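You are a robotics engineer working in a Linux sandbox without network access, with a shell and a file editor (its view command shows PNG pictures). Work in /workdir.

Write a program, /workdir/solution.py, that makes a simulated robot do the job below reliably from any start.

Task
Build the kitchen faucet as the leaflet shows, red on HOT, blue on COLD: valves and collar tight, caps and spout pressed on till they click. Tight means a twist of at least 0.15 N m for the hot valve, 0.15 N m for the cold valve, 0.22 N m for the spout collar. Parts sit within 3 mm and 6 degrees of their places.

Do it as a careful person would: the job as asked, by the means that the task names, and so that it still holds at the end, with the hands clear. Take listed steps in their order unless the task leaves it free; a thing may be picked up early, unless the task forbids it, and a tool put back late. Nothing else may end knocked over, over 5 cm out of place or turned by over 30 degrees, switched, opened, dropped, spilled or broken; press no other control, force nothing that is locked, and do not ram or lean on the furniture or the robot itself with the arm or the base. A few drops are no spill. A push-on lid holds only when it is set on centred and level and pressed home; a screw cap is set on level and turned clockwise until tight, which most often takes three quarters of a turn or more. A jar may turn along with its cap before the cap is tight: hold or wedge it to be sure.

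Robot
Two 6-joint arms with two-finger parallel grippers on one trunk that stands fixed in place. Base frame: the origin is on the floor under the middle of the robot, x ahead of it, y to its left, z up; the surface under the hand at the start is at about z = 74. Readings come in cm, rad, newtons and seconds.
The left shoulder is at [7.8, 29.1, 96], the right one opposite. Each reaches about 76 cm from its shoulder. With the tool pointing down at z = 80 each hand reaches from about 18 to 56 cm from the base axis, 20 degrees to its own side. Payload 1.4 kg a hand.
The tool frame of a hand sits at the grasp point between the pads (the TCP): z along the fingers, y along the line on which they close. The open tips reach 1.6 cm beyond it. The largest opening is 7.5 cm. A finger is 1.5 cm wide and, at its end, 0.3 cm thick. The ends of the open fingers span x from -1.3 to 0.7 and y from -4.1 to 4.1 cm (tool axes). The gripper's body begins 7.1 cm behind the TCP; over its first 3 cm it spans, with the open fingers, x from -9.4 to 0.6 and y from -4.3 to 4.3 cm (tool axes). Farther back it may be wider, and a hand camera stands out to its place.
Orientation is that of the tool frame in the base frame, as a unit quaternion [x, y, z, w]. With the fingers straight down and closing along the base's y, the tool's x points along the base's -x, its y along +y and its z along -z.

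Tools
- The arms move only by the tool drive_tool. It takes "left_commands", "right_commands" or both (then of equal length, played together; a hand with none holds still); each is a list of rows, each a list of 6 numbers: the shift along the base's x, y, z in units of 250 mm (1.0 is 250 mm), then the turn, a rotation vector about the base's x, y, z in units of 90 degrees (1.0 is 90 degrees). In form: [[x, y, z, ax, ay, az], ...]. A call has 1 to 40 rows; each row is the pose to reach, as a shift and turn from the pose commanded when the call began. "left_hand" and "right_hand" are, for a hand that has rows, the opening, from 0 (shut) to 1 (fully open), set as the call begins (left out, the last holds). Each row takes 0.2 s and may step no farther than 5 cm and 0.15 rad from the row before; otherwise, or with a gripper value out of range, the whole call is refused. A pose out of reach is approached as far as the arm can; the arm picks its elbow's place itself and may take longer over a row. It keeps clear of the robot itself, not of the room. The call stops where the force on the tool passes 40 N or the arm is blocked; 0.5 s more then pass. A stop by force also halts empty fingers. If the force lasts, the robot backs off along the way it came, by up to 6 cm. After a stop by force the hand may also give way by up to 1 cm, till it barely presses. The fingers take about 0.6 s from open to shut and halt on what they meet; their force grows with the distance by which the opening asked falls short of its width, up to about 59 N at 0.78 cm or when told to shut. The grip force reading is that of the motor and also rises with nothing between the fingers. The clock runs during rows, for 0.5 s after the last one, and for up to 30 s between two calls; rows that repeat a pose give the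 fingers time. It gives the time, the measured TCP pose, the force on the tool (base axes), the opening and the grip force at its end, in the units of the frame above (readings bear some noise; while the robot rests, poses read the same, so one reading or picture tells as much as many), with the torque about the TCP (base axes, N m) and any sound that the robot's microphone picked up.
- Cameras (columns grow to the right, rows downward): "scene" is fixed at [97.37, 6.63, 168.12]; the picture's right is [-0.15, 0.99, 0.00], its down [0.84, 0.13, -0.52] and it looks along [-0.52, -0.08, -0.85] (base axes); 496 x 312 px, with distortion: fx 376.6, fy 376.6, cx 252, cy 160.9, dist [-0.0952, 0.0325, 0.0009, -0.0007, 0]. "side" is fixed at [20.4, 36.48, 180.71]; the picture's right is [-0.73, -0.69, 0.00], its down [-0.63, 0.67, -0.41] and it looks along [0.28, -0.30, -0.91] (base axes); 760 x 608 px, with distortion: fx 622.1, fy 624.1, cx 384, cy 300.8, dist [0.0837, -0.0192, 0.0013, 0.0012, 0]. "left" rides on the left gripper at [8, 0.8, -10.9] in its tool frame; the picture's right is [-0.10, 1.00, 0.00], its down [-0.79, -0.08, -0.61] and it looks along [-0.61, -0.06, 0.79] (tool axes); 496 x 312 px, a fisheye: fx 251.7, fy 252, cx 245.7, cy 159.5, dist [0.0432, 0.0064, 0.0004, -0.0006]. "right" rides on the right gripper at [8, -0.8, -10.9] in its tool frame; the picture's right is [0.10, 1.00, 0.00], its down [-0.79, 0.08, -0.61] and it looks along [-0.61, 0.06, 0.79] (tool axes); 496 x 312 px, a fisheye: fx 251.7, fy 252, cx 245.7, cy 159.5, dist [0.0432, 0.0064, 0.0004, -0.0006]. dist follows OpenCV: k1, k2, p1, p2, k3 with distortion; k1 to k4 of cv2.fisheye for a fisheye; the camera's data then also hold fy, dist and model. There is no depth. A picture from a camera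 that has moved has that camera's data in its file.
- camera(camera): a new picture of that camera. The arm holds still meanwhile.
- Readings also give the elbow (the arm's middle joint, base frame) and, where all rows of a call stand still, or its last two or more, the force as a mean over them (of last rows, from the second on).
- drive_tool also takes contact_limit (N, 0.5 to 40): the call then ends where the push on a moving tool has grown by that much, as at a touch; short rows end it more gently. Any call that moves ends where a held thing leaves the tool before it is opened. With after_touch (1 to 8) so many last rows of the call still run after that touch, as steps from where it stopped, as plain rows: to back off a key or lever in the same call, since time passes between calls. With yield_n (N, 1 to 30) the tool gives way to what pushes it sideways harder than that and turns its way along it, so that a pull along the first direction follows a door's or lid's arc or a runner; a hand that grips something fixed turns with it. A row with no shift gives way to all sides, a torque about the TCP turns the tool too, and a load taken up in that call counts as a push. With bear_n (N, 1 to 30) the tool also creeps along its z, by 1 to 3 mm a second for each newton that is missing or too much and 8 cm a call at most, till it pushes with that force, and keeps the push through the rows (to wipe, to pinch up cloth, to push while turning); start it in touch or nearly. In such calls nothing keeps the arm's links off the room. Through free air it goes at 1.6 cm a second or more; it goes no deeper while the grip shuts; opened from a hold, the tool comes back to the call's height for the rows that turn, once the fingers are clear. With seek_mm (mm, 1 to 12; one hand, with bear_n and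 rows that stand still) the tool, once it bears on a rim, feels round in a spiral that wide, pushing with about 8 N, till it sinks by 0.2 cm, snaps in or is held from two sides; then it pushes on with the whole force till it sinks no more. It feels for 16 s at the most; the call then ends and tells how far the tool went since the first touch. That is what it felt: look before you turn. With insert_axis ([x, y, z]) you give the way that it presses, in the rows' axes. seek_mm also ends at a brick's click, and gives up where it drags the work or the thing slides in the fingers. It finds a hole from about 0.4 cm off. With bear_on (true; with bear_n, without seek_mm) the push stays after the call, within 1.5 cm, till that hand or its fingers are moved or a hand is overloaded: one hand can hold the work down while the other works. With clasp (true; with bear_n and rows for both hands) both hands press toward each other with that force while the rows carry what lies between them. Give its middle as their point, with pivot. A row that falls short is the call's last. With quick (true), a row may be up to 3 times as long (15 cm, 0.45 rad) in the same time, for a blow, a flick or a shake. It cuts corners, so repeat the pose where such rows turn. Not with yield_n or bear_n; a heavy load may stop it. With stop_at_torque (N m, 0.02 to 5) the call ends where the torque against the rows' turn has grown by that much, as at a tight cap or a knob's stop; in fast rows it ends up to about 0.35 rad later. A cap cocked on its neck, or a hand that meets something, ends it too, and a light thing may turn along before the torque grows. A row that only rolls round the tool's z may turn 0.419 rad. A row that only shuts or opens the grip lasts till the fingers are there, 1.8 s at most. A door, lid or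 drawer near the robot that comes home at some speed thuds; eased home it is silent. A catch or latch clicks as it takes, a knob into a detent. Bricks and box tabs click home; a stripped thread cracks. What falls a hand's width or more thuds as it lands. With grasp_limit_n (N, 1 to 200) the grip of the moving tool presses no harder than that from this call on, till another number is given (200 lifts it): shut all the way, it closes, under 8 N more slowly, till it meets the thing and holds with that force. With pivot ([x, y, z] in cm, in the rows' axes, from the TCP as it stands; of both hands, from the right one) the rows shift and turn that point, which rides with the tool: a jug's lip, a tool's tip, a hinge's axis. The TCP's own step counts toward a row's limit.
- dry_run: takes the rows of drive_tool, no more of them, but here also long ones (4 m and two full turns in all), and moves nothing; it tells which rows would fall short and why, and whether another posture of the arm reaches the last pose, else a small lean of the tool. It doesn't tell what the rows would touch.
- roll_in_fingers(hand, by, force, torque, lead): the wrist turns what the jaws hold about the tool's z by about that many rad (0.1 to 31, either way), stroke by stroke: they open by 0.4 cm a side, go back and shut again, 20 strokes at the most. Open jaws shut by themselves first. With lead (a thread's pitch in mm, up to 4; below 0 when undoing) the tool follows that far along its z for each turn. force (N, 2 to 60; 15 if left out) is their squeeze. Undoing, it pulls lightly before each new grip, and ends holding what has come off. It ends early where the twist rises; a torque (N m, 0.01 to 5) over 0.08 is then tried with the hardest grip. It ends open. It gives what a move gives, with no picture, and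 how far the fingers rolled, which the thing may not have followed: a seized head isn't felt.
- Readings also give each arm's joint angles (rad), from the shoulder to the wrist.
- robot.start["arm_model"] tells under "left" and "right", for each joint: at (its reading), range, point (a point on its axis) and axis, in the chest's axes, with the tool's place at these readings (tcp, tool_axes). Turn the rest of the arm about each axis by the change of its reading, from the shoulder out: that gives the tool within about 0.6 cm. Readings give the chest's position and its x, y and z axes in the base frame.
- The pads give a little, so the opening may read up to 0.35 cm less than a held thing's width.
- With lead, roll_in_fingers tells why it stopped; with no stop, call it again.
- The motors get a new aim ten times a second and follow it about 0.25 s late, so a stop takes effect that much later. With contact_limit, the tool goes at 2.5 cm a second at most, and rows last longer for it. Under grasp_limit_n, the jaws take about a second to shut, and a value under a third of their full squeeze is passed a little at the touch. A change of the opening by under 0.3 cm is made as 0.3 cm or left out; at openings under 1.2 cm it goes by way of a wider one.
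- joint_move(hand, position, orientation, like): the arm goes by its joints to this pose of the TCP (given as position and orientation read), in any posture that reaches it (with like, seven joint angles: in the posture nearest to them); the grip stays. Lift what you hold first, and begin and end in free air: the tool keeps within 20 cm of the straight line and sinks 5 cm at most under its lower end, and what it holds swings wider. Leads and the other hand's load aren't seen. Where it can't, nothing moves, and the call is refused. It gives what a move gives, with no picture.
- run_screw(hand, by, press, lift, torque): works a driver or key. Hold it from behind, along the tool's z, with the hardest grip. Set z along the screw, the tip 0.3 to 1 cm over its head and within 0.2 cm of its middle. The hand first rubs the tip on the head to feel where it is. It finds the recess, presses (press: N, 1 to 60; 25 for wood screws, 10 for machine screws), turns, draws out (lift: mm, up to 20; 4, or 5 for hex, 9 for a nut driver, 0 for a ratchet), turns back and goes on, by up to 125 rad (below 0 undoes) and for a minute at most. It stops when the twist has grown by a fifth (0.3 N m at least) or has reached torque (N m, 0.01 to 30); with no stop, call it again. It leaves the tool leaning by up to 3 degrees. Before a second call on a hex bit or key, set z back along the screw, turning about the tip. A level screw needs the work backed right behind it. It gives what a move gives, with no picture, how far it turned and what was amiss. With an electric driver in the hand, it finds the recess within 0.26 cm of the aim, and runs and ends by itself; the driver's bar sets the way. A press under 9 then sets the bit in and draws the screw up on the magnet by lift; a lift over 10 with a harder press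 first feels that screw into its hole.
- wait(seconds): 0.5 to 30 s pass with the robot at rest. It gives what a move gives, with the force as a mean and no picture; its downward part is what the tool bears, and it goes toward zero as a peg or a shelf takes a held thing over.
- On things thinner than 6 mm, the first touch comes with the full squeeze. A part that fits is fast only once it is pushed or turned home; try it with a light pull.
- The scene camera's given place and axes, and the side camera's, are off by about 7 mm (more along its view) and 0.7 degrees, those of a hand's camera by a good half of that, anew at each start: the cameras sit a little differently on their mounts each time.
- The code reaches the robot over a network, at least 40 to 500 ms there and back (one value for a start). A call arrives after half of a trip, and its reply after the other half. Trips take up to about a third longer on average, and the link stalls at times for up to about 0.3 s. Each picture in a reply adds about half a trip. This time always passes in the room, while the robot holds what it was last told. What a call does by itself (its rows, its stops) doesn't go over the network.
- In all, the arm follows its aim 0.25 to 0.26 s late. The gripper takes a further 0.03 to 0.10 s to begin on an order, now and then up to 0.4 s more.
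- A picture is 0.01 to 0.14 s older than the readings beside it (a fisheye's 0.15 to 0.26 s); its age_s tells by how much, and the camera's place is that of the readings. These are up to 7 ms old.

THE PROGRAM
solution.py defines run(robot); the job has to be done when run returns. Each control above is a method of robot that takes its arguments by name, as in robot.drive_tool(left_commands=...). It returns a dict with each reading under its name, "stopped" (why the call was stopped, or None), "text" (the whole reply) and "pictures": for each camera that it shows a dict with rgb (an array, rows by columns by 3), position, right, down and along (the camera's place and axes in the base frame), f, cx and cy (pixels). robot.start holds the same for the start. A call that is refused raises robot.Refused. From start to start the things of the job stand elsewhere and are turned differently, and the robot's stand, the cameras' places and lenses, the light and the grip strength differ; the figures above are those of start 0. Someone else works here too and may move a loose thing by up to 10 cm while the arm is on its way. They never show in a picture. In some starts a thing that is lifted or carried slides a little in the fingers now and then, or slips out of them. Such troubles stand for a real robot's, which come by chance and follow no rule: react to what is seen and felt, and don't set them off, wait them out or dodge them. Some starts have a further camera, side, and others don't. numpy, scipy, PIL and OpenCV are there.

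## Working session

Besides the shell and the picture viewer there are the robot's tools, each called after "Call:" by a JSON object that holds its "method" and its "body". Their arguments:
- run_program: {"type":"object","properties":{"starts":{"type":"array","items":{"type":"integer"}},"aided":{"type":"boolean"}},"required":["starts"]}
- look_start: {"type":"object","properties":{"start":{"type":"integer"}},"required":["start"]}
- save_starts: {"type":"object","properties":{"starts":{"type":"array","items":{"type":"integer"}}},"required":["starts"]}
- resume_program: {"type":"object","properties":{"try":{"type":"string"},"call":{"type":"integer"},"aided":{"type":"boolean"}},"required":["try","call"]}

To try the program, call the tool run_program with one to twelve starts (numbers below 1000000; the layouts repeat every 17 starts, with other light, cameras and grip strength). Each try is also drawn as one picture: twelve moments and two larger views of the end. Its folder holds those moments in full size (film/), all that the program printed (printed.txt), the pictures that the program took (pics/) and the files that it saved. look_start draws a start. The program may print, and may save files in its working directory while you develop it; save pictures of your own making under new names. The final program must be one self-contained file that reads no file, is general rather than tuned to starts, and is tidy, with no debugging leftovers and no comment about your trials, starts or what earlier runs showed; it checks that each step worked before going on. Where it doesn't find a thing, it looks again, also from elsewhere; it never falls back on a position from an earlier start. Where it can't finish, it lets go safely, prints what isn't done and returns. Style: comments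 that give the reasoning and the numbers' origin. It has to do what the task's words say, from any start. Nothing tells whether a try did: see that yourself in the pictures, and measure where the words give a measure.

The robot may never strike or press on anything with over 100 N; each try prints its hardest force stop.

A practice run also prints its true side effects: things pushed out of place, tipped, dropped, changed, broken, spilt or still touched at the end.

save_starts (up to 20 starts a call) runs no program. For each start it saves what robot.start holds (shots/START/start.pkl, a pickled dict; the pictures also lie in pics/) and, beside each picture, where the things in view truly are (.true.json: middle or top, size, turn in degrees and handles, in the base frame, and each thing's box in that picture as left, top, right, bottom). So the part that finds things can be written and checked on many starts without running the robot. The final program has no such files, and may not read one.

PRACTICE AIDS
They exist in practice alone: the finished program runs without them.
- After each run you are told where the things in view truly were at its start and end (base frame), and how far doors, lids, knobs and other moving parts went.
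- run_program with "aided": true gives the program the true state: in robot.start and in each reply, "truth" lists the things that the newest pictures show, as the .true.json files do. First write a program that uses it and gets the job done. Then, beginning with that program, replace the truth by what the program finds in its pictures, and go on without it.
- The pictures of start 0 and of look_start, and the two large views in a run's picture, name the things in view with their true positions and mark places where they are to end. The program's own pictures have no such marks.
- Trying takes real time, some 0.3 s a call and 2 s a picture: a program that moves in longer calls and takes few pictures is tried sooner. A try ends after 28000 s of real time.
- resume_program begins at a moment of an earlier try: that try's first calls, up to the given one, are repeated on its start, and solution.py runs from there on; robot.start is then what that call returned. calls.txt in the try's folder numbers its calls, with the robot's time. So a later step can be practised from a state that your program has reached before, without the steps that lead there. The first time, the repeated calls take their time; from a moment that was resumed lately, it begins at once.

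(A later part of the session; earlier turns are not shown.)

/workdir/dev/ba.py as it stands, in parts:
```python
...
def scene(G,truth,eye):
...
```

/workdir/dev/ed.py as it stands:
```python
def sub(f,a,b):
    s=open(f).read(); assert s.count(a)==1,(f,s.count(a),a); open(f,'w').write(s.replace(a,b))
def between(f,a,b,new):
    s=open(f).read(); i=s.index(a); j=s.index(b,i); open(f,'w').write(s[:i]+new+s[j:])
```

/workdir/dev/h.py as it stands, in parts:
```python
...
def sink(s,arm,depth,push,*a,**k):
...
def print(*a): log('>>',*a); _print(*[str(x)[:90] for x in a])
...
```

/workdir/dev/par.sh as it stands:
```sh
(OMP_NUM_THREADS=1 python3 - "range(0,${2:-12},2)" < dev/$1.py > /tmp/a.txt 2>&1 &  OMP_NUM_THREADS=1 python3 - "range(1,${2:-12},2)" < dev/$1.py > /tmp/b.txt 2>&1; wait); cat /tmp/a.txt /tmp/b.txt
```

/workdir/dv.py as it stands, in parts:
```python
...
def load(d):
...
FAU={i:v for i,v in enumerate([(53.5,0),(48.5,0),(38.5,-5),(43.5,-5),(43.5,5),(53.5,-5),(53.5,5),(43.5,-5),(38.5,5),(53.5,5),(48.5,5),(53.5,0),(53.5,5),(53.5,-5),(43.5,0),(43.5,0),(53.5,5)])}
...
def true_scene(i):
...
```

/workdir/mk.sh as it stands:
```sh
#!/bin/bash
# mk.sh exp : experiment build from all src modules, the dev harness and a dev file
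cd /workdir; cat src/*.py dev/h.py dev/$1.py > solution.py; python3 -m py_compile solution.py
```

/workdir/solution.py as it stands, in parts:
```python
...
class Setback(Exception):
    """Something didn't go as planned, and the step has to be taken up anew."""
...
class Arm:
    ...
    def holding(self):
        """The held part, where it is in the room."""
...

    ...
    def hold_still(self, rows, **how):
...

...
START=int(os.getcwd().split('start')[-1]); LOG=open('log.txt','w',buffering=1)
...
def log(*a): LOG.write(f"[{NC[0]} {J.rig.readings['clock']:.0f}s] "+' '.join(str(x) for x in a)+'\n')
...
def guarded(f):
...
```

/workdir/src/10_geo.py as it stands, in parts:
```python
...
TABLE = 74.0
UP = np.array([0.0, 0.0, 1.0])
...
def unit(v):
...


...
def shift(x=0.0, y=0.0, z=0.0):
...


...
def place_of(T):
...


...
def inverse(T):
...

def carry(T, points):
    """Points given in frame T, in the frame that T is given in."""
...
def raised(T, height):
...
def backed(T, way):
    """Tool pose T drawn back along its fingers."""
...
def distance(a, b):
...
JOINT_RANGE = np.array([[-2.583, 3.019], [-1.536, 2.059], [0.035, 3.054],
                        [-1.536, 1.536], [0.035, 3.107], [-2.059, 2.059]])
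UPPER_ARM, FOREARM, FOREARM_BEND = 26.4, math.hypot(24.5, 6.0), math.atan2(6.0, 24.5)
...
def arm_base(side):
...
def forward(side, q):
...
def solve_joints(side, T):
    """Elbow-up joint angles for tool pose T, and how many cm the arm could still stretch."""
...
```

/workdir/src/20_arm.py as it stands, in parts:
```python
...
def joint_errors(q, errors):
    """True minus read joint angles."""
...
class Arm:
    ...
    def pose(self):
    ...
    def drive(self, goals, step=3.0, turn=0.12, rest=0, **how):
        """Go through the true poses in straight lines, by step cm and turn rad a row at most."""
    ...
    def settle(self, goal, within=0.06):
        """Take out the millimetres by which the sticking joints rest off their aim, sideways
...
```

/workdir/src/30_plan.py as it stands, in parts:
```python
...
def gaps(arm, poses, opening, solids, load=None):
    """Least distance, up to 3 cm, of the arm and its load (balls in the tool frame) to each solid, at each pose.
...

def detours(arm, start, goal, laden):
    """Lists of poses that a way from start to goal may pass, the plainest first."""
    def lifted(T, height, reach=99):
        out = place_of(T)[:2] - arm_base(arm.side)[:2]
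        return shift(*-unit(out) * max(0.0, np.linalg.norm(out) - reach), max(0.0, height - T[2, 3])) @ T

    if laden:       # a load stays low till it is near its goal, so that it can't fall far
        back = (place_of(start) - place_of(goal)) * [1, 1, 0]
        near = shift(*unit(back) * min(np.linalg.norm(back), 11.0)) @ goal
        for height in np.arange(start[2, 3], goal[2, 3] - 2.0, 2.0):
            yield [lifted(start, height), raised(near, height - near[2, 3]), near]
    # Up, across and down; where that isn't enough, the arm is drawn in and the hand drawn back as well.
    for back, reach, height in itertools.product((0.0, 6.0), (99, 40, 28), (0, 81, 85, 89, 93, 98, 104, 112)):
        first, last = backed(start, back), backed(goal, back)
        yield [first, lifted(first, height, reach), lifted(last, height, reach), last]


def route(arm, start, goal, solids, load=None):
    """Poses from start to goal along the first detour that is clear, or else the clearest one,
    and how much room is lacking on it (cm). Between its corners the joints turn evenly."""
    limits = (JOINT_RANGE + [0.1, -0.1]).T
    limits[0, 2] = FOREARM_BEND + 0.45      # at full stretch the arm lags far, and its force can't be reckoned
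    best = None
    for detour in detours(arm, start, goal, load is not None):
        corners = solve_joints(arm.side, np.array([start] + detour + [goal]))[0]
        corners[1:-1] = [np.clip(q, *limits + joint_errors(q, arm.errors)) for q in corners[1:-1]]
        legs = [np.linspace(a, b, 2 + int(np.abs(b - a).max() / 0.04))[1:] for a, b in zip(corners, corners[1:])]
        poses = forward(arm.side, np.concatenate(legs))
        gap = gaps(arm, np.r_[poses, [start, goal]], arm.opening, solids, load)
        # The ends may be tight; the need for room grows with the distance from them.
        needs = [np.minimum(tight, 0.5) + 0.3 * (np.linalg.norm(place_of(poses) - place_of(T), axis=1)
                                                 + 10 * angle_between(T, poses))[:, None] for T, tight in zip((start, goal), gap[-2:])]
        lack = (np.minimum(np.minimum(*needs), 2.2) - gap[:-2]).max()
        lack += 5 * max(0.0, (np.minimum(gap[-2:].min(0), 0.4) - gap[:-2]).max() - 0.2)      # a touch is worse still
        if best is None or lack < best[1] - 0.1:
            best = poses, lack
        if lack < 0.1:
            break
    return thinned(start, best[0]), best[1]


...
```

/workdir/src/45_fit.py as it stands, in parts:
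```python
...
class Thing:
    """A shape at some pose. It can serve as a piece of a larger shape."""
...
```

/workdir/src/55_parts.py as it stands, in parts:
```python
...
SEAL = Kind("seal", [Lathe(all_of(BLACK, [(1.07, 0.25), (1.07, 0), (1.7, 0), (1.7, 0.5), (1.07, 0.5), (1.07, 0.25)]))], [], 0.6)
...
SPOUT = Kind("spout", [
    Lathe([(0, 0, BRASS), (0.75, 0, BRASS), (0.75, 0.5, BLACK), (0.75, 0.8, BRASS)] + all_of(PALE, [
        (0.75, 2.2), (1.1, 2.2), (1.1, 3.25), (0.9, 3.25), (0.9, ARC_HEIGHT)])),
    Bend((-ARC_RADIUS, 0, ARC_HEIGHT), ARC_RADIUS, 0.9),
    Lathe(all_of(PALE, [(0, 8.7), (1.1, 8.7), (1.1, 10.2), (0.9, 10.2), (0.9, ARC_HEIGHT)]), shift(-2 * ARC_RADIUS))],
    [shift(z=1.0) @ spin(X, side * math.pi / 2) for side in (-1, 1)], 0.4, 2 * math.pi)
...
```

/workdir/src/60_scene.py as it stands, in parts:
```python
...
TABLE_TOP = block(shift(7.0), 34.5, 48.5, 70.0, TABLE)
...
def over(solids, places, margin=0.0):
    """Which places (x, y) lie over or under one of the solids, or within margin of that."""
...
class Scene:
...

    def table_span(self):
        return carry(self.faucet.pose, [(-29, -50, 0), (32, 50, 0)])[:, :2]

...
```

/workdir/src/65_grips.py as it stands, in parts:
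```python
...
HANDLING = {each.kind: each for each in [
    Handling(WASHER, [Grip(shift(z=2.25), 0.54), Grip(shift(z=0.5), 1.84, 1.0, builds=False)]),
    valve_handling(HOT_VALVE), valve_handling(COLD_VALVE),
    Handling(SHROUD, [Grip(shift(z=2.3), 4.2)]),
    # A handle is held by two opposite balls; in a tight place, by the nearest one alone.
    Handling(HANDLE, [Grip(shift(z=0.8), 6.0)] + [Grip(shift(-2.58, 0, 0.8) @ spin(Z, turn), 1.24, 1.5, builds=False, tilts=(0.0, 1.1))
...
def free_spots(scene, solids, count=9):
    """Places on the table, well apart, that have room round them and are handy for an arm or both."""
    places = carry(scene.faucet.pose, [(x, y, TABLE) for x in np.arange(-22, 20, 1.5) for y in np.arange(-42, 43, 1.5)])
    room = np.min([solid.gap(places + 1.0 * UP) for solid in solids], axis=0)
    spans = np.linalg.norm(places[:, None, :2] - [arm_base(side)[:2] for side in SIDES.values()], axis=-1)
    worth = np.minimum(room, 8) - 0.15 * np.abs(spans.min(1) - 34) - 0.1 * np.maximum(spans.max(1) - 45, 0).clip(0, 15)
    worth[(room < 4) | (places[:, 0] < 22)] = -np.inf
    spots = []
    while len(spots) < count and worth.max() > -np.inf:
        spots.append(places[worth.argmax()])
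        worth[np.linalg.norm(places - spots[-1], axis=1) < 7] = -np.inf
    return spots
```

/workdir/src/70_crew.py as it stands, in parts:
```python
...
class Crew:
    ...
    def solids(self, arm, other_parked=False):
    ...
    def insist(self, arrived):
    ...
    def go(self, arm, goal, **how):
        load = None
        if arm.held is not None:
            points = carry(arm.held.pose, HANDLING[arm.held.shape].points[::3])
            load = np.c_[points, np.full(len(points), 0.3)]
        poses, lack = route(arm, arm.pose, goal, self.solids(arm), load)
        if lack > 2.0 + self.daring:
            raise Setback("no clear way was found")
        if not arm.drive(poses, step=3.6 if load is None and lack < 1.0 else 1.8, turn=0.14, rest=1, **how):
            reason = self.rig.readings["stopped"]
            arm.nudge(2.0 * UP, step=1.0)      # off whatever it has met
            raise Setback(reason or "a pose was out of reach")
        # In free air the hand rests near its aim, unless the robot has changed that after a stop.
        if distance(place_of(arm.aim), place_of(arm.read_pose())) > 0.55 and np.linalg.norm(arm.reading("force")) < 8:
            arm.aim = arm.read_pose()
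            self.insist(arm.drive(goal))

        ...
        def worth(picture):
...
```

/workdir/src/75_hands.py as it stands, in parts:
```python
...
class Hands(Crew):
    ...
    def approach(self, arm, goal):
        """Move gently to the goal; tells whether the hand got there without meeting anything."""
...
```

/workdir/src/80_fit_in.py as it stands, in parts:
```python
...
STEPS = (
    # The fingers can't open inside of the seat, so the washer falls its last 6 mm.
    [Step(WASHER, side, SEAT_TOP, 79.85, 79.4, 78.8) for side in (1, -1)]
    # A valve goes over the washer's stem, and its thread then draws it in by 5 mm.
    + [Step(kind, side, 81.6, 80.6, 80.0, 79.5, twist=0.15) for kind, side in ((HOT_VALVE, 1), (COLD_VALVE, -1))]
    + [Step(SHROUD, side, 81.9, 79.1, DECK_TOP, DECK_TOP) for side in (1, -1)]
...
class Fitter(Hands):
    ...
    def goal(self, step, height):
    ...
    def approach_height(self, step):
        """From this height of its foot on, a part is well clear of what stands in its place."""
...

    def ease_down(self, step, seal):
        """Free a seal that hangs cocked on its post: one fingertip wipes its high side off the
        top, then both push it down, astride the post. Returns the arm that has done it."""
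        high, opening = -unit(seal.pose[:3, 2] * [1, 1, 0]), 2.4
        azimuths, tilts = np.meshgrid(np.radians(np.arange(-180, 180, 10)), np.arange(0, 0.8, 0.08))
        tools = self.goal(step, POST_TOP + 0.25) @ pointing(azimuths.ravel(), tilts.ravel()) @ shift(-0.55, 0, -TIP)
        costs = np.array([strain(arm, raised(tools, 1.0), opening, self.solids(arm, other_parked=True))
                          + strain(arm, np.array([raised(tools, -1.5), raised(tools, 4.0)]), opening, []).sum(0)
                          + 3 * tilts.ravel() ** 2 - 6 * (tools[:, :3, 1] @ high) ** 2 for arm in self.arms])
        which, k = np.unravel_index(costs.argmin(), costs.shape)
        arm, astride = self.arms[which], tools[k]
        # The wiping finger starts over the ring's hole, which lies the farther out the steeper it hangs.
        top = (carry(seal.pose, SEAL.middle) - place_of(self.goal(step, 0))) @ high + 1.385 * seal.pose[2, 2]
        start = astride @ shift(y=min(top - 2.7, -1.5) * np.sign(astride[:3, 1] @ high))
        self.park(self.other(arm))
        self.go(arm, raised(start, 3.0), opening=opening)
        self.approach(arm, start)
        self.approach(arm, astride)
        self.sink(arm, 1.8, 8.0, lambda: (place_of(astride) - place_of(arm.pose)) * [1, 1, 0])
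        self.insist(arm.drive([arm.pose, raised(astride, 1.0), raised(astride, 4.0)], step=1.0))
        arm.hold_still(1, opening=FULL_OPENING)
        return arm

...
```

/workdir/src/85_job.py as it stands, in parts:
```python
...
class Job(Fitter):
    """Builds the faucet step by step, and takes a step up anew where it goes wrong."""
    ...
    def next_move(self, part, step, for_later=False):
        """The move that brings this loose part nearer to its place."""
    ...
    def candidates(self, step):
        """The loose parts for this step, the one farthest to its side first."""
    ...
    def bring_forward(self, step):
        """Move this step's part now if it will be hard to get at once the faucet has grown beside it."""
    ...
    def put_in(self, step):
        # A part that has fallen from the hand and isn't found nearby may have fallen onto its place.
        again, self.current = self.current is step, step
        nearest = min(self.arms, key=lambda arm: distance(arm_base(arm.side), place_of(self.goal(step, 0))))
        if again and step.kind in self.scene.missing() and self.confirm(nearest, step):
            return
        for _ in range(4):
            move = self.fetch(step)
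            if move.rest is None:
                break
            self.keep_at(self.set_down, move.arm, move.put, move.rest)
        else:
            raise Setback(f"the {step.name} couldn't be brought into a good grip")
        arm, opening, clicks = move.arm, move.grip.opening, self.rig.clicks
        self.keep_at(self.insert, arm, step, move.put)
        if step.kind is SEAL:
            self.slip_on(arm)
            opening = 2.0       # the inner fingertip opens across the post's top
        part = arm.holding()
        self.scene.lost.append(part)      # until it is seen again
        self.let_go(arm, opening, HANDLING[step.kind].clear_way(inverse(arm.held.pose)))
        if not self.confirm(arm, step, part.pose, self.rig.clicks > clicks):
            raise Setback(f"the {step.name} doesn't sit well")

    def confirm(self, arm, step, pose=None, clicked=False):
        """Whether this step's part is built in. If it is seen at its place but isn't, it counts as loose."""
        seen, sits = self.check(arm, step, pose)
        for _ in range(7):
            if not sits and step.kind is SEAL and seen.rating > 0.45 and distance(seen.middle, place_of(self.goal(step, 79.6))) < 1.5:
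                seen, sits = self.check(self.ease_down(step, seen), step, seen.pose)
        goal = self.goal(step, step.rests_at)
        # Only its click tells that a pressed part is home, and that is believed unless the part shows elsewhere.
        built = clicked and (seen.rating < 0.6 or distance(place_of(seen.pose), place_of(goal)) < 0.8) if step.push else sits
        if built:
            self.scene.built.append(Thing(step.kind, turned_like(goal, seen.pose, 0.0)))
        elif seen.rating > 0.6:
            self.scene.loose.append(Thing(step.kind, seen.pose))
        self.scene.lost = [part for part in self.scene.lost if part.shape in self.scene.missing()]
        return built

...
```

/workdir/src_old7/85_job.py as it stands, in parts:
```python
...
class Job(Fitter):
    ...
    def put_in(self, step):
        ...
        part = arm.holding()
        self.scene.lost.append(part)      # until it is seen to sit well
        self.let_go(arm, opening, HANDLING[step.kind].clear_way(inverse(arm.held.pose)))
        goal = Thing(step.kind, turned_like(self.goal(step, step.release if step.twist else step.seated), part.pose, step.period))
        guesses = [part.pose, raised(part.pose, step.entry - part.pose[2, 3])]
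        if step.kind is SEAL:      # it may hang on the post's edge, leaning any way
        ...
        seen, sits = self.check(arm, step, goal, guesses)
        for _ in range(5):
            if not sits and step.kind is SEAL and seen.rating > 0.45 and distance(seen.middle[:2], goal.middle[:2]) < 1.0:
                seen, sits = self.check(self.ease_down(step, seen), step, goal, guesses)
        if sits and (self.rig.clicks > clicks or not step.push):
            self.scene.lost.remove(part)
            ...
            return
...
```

```bash
cd /workdir && python3 - <<'E'
exec(open('dev/ed.py').read())
sub('src/80_fit_in.py','''        self.approach(arm, astride)
        self.sink(arm, 1.8, 8.0, lambda: (place_of(astride) - place_of(arm.pose)) * [1, 1, 0])
''','''        if not self.approach(arm, astride):      # the ring gives no farther, so the finger steps over it
            self.insist(arm.drive([shift(*-0.2 * high) @ arm.pose, raised(arm.pose, 1.2), raised(astride, 1.2)], step=0.6))
            arm.settle(raised(astride, 0.9))
        self.sink(arm, arm.pose[2, 3] - astride[2, 3] + 1.8, 8.0, lambda: (place_of(astride) - place_of(arm.pose)) * [1, 1, 0])
''')
sub('src/85_job.py','''        nearest = min(self.arms, key=lambda arm: distance(arm_base(arm.side), place_of(self.goal(step, 0))))
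''','''        nearest = min(self.arms, key=lambda arm: distance(arm_base(arm.side), place_of(self.goal(step, 0))))
        self.scene.loose = [part for part in self.scene.loose if not (again and self.hangs_on_post(step, part))]
''')
sub('src/85_job.py','''        for _ in range(7):
            if not sits and step.kind is SEAL and seen.rating > 0.45 and distance(seen.middle, place_of(self.goal(step, 79.6))) < 1.5:
''','''        for _ in range(5):
            if not sits and seen.rating > 0.45 and self.hangs_on_post(step, seen):
''')
sub('src/80_fit_in.py','''    def ease_down(self, step, seal):''','''    def hangs_on_post(self, step, part):
        return step.kind is SEAL and part.shape is SEAL and distance(part.middle, place_of(self.goal(step, 79.6))) < 1.5

    def ease_down(self, step, seal):''')
E
cat dev/g4.py dev/g5.py; cat dev/t16.py; ls dev/g*.py; sed -n 1,88p src/40_see.py | grep -n "def \|class "
```

```text
# only the middle: seal, collar, spout
STEPS[:]=STEPS[10:]
FRESH[0]=True
run=guarded(run)
# seal only; stops at the first verdict
STEPS[:]=STEPS[10:11]
_put=Job.put_in
def put_in(s,step):
    try: return _put(s,step)
    except Setback as e:
        if 'sit well' in str(e): raise Defeat('dev: not seated')
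        raise
Job.put_in=put_in
run=guarded(run)
from dv import *
def explain(j,arm,start,goal,load=None):
    sol=j.solids(arm); poses,lack=route(arm,start,goal,sol,load); g=gaps(arm,np.r_[[start],poses],arm.opening,sol,load)
    print(arm.name,'from',place_of(start),'to',place_of(goal),'lack',round(lack,2),len(poses),'n solids',len(sol))
    for k in np.flatnonzero(g.min(0)<1.5): print('   solid',k,place_of(sol[k].pose),sol[k].half,g[:,k].round(1))
dev/g1.py
dev/g2.py
dev/g3.py
dev/g4.py
dev/g5.py
9:def ramp(x, low, high):
13:def sample(image, pixels):
23:class Picture:
26:    def __init__(self, arm, data):
34:    def smooth(self):
37:    def reckon(self):
42:    def put(self, pose, play):
46:    def project(self, points):
54:    def hand_masks(self):
66:    def materials(self):
```

```bash
cd /workdir && python3 - <<'E'
exec(open('dev/ed.py').read())
between('src/30_plan.py','def detours(arm','        gap = gaps(arm, np.r_[poses','''def detours(arm, start, goal, laden):
    """Lists of poses that a way from start to goal may pass, the plainest first."""
    def lifted(T, height, reach=99):
        out = place_of(T)[:2] - arm_base(arm.side)[:2]
        return shift(*-unit(out) * max(0.0, np.linalg.norm(out) - reach), max(0.0, height - T[2, 3])) @ T

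    # Up, across and down; where that isn't enough, the arm is drawn in and the hand drawn back as well.
    for back, reach, height in itertools.product((0.0, 6.0), (99, 40, 28), (0, 81, 85, 89, 93, 98, 104, 112)):
        first, last = backed(start, back), backed(goal, back)
        yield [first, lifted(first, height, reach), lifted(last, height, reach), last]
    # A load may also go round things, and stay low till it is near its goal.
    halfway = forward(arm.side, solve_joints(arm.side, np.array([start, goal]))[0].mean(0))
    across = np.cross(UP, place_of(goal) - place_of(start))
    for aside, height in itertools.product((0.0, 0.15, -0.15, 0.3, -0.3, 0.5, -0.5) * laden, start[2, 3] + np.array([0, 2, 4, 6.5, 9])):
        middle = halfway.copy()
        middle[:3, 3] = np.r_[((place_of(start) + place_of(goal)) / 2 + aside * across)[:2], height]
        back = (place_of(middle) - place_of(goal)) * [1, 1, 0]
        near = shift(*unit(back) * min(np.linalg.norm(back), 11.0)) @ goal
        end = [raised(near, height - goal[2, 3]), near] if height < goal[2, 3] - 2 else [lifted(goal, height)]
        yield [lifted(start, height), middle] + end


def route(arm, start, goal, solids, load=None, hazard=None):
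    """Poses from start to goal along the first detour that is clear, or else the clearest one,
    and how much room is lacking on it (cm). Between its corners the joints turn evenly.
    With a load, the detours are tried in the order of their hazard(places of the load)."""
    limits = (JOINT_RANGE + [0.1, -0.1]).T
    limits[0, 2] = FOREARM_BEND + 0.45      # at full stretch the arm lags far, and its force can't be reckoned

    def way(detour):
        corners = solve_joints(arm.side, np.array([start] + detour + [goal]))[0]
        corners[1:-1] = [np.clip(q, *limits + joint_errors(q, arm.errors)) for q in corners[1:-1]]
        legs = [np.linspace(a, b, 2 + int(np.abs(b - a).max() / 0.04))[1:] for a, b in zip(corners, corners[1:])]
        return forward(arm.side, np.concatenate(legs))

    ways, best = map(way, detours(arm, start, goal, load is not None)), None
    if load is not None:
        ways = sorted(ways, key=lambda poses: hazard(carry(poses, [load[:, :3].mean(0)])[:, 0]))
    for poses in ways:
''')
sub('src/70_crew.py',"self.solids(arm), load)","self.solids(arm), load, load is not None and self.scene.hazard)")
sub('src/60_scene.py','''    def table_span(self):''','''    def to_edge(self, places):
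        """How far places are from the table's front edge, the only one that a part can fall over."""
        return carry(inverse(self.faucet.pose), places)[..., 0] + TABLE_TOP.half[0] - TABLE_TOP.pose[0, 3]

    def hazard(self, places):
        """What speaks against carrying a part along these places. A part that falls bounces and
        rolls off by about half its fall, which can take it over the edge or into a nook."""
        stray = 2.0 + 0.45 * np.maximum(places[1:, 2] - TABLE, 0)
        steps = np.linalg.norm(np.diff(places, axis=0), axis=1) + 0.5
        return np.average(np.exp(-self.to_edge(places[1:]) / stray) + 0.02 * stray, weights=steps) + 0.001 * steps.sum()

    def table_span(self):''')
sub('src/65_grips.py','''    worth[(room < 4)''','''    worth -= 0.25 * np.maximum(14 - scene.to_edge(places), 0)
    worth[(room < 4)''')
E
sed -n '/^def route/,/^def thinned/p' src/30_plan.py | tail -18; cat dev/p4.py
```

```text
    ways, best = map(way, detours(arm, start, goal, load is not None)), None
    if load is not None:
        ways = sorted(ways, key=lambda poses: hazard(carry(poses, [load[:, :3].mean(0)])[:, 0]))
    for poses in ways:
        gap = gaps(arm, np.r_[poses, [start, goal]], arm.opening, solids, load)
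        # The ends may be tight; the need for room grows with the distance from them.
        needs = [np.minimum(tight, 0.5) + 0.3 * (np.linalg.norm(place_of(poses) - place_of(T), axis=1)
                                                 + 10 * angle_between(T, poses))[:, None] for T, tight in zip((start, goal), gap[-2:])]
        lack = (np.minimum(np.minimum(*needs), 2.2) - gap[:-2]).max()
        lack += 5 * max(0.0, (np.minimum(gap[-2:].min(0), 0.4) - gap[:-2]).max() - 0.2)      # a touch is worse still
        if best is None or lack < best[1] - 0.1:
            best = poses, lack
        if lack < 0.1:
            break
    return thinned(start, best[0]), best[1]


def thinned(start, poses):
from dv import *
# whole plan for every layout with true places: cost of each step's moves in order
for i in eval(sys.argv[1]):
    S,A=true_scene(i); j=Job.__new__(Job); j.arms=list(A.values()); j.rig=j.arms[0].rig; j.scene=S; j.unseen=[]; j.shunned=[]; line=f'{i}: '
    class Stop(Exception): pass
    def fetch(step,for_later=False):
        global line
        part=j.candidates(step)[0]; m=j.next_move(part,step,for_later); line+=f'[fwd {step.name} {m.cost:.1f}] '; part.pose=m.rest; raise Stop
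    j.fetch=fetch
    for step in STEPS:
        try: j.bring_forward(step)
        except Stop: pass
    for step in STEPS:
        part=j.candidates(step)[0]; cs=[]
        for k in range(4):
            m=j.next_move(part,step); cs.append(round(float(m.cost),1))
            if m.rest is None: break
            part.pose=m.rest
        S.loose.remove(part); S.built.append(Thing(step.kind,j.goal(step,step.seated)))
        if max(cs)>4 or len(cs)>2: line+=f'{step.name} {cs} | '
    print(line,flush=True)
```

```bash
cd /workdir && cat > dev/p5.py <<'E'
from dv import *
# laden routes for every layout with true places
for i in eval(sys.argv[1]):
    S,A=true_scene(i); j=Job.__new__(Job); j.arms=list(A.values()); j.rig=j.arms[0].rig; j.scene=S; j.unseen=[]; j.shunned=[]; R=[]; bad=''
    def carryit(m,part,step):
        global bad
        arm=m.arm; held=inverse(m.pick)@part.pose; pts=carry(held,HANDLING[part.shape].points[::3]); load=np.c_[pts,np.full(len(pts),.3)]
        goal=raised(m.put,3.4 if m.rest is not None else j.approach_height(step)-step.release); arm.opening=0
        S.loose.remove(part); sol=j.solids(arm,True); S.loose.append(part); out=[]
        for hz in (lambda p:0,S.hazard):
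            t=time.process_time(); poses,lack=route(arm,raised(m.pick,3+(part.shape is SPOUT)),goal,sol,load,hz); t=time.process_time()-t
            P=carry(poses,[pts.mean(0)])[:,0]; out+=[np.mean(np.exp(-S.to_edge(P)/(2+.45*(P[:,2]-74)))),P[:,2].mean()-74,len(P),lack,t]
        R.append(out)
        if out[8]>1: bad+=f' {step.name} lack {out[8]:.1f}'
    class Stop(Exception): pass
    def fetch(step,for_later=False):
        part=j.candidates(step)[0]; m=j.next_move(part,step,for_later); carryit(m,part,step); part.pose=m.rest; raise Stop
    j.fetch=fetch
    for step in STEPS:
        try: j.bring_forward(step)
        except Stop: pass
    for step in STEPS:
        part=j.candidates(step)[0]; cs=[]
        for k in range(4):
            m=j.next_move(part,step); cs.append(round(float(m.cost),1)); carryit(m,part,step)
            if m.rest is None: break
            part.pose=m.rest
        S.loose.remove(part); S.built.append(Thing(step.kind,j.goal(step,step.seated)))
        if max(cs)>5 or len(cs)>2: bad+=f' {step.name} {cs}'
    print(i,FAU[i],len(R),np.mean(R,0),bad,flush=True)
E
time sh dev/par.sh p5 17
```

```text
0 (53.5, 0) 15 [ 0.08 12.79 17.93 -0.28  0.13  0.05  9.6  19.47 -0.39  0.21]  hot valve [5.8, 2.4] hot handle [6.6, 1.0]
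2 (38.5, -5) 18 [ 0.08 13.5  16.83 -0.42  0.13  0.05 10.68 16.06 -0.26  0.23]  hot valve [8.8, 2.2, 0.0] collar [3.5, 1.8, 0.0]
4 (43.5, 5) 16 [ 0.08 11.99 14.81 -0.37  0.08  0.04  9.58 14.56 -0.39  0.18] 
6 (53.5, 5) 15 [ 0.13 13.39 18.13 -0.44  0.07  0.06  9.12 17.   -0.13  0.15]  cold valve [5.1, 0.1]
8 (38.5, 5) 16 [ 0.08 13.52 17.69 -0.31  0.05  0.04 10.7  17.88 -0.33  0.2 ]  hot handle [6.9, 0.7]
10 (48.5, 5) 15 [ 0.08 12.62 17.07 -0.35  0.1   0.04  9.92 15.07 -0.31  0.17] 
12 (53.5, 5) 15 [ 0.11 13.3  16.07 -0.36  0.07  0.08 10.26 16.73 -0.36  0.2 ]  cold valve [6.0, 0.5]
14 (43.5, 0) 17 [ 0.08 11.95 16.94 -0.32  0.05  0.05  9.8  16.53 -0.27  0.16]  cold valve [4.3, 1.9, 0.0]
16 (53.5, 5) 14 [ 0.1  11.95 15.86 -0.47  0.06  0.06  9.98 17.57 -0.38  0.18] 
1 (48.5, 0) 14 [ 0.09 13.59 17.57 -0.6   0.09  0.05  9.73 17.14 -0.29  0.19] 
3 (43.5, -5) 16 [ 0.08 12.45 16.38 -0.25  0.13  0.06 10.81 16.12 -0.28  0.23]  cold valve [7.3, 2.7, 0.0]
5 (53.5, -5) 17 [ 0.09 12.   18.18 -0.4   0.07  0.05  9.4  17.41 -0.26  0.16] 
7 (43.5, -5) 17 [ 0.07 11.2  14.59 -0.37  0.05  0.04  9.17 14.71 -0.32  0.14] 
9 (53.5, 5) 18 [ 0.12 12.89 19.78 -0.48  0.07  0.07 10.26 18.44 -0.34  0.18]  hot valve [4.0, 1.8, 0.0]
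11 (53.5, 0) 15 [ 0.09 11.76 15.53 -0.37  0.08  0.04  9.42 15.93 -0.42  0.16]  cold valve [6.4, 0.2]
13 (53.5, -5) 16 [ 0.12 12.52 16.   -0.43  0.05  0.07  9.45 15.44 -0.29  0.18]  hot valve [5.2, 2.0] cold valve [4.7, 1.7, 0.0]
15 (43.5, 0) 15 [ 0.08 13.75 17.8  -0.5   0.06  0.04 10.57 17.73 -0.26  0.2 ] 
real	2m3.683s
user	3m49.792s
sys	0m0.312s
```

```bash
cd /workdir && cat > dev/g6.py <<'E'

# seal, collar, spout; on odd starts the spout is let go on its way, to practise the recovery
STEPS[:]=STEPS[10:]
FRESH[0]=True
DROPPED=[START%2==0]; _go=Job.go
def go(s,arm,goal,**k):
    if arm.held is not None and arm.held.shape is SPOUT and not DROPPED[0]:
        DROPPED[0]=True
        pts=carry(arm.held.pose,HANDLING[SPOUT].points[::3]); poses,lack=route(arm,arm.pose,goal,s.solids(arm),np.c_[pts,np.full(len(pts),.3)],s.scene.hazard)
        arm.drive(poses[:max(1,int(len(poses)*(0.1+0.1*(START%6))))],step=1.8,turn=.14); arm.hold_still(4,opening=7.5); arm.slipped=True
        log('dev drop at',arm.holding().middle); raise Setback('dev drop')
    return _go(s,arm,goal,**k)
Job.go=go
run=guarded(run)
E
./mk.sh g6 && python3 -c "import ast;ast.parse(open('solution.py').read())" && cp -r src src_old9
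```

```text
(no output)
```

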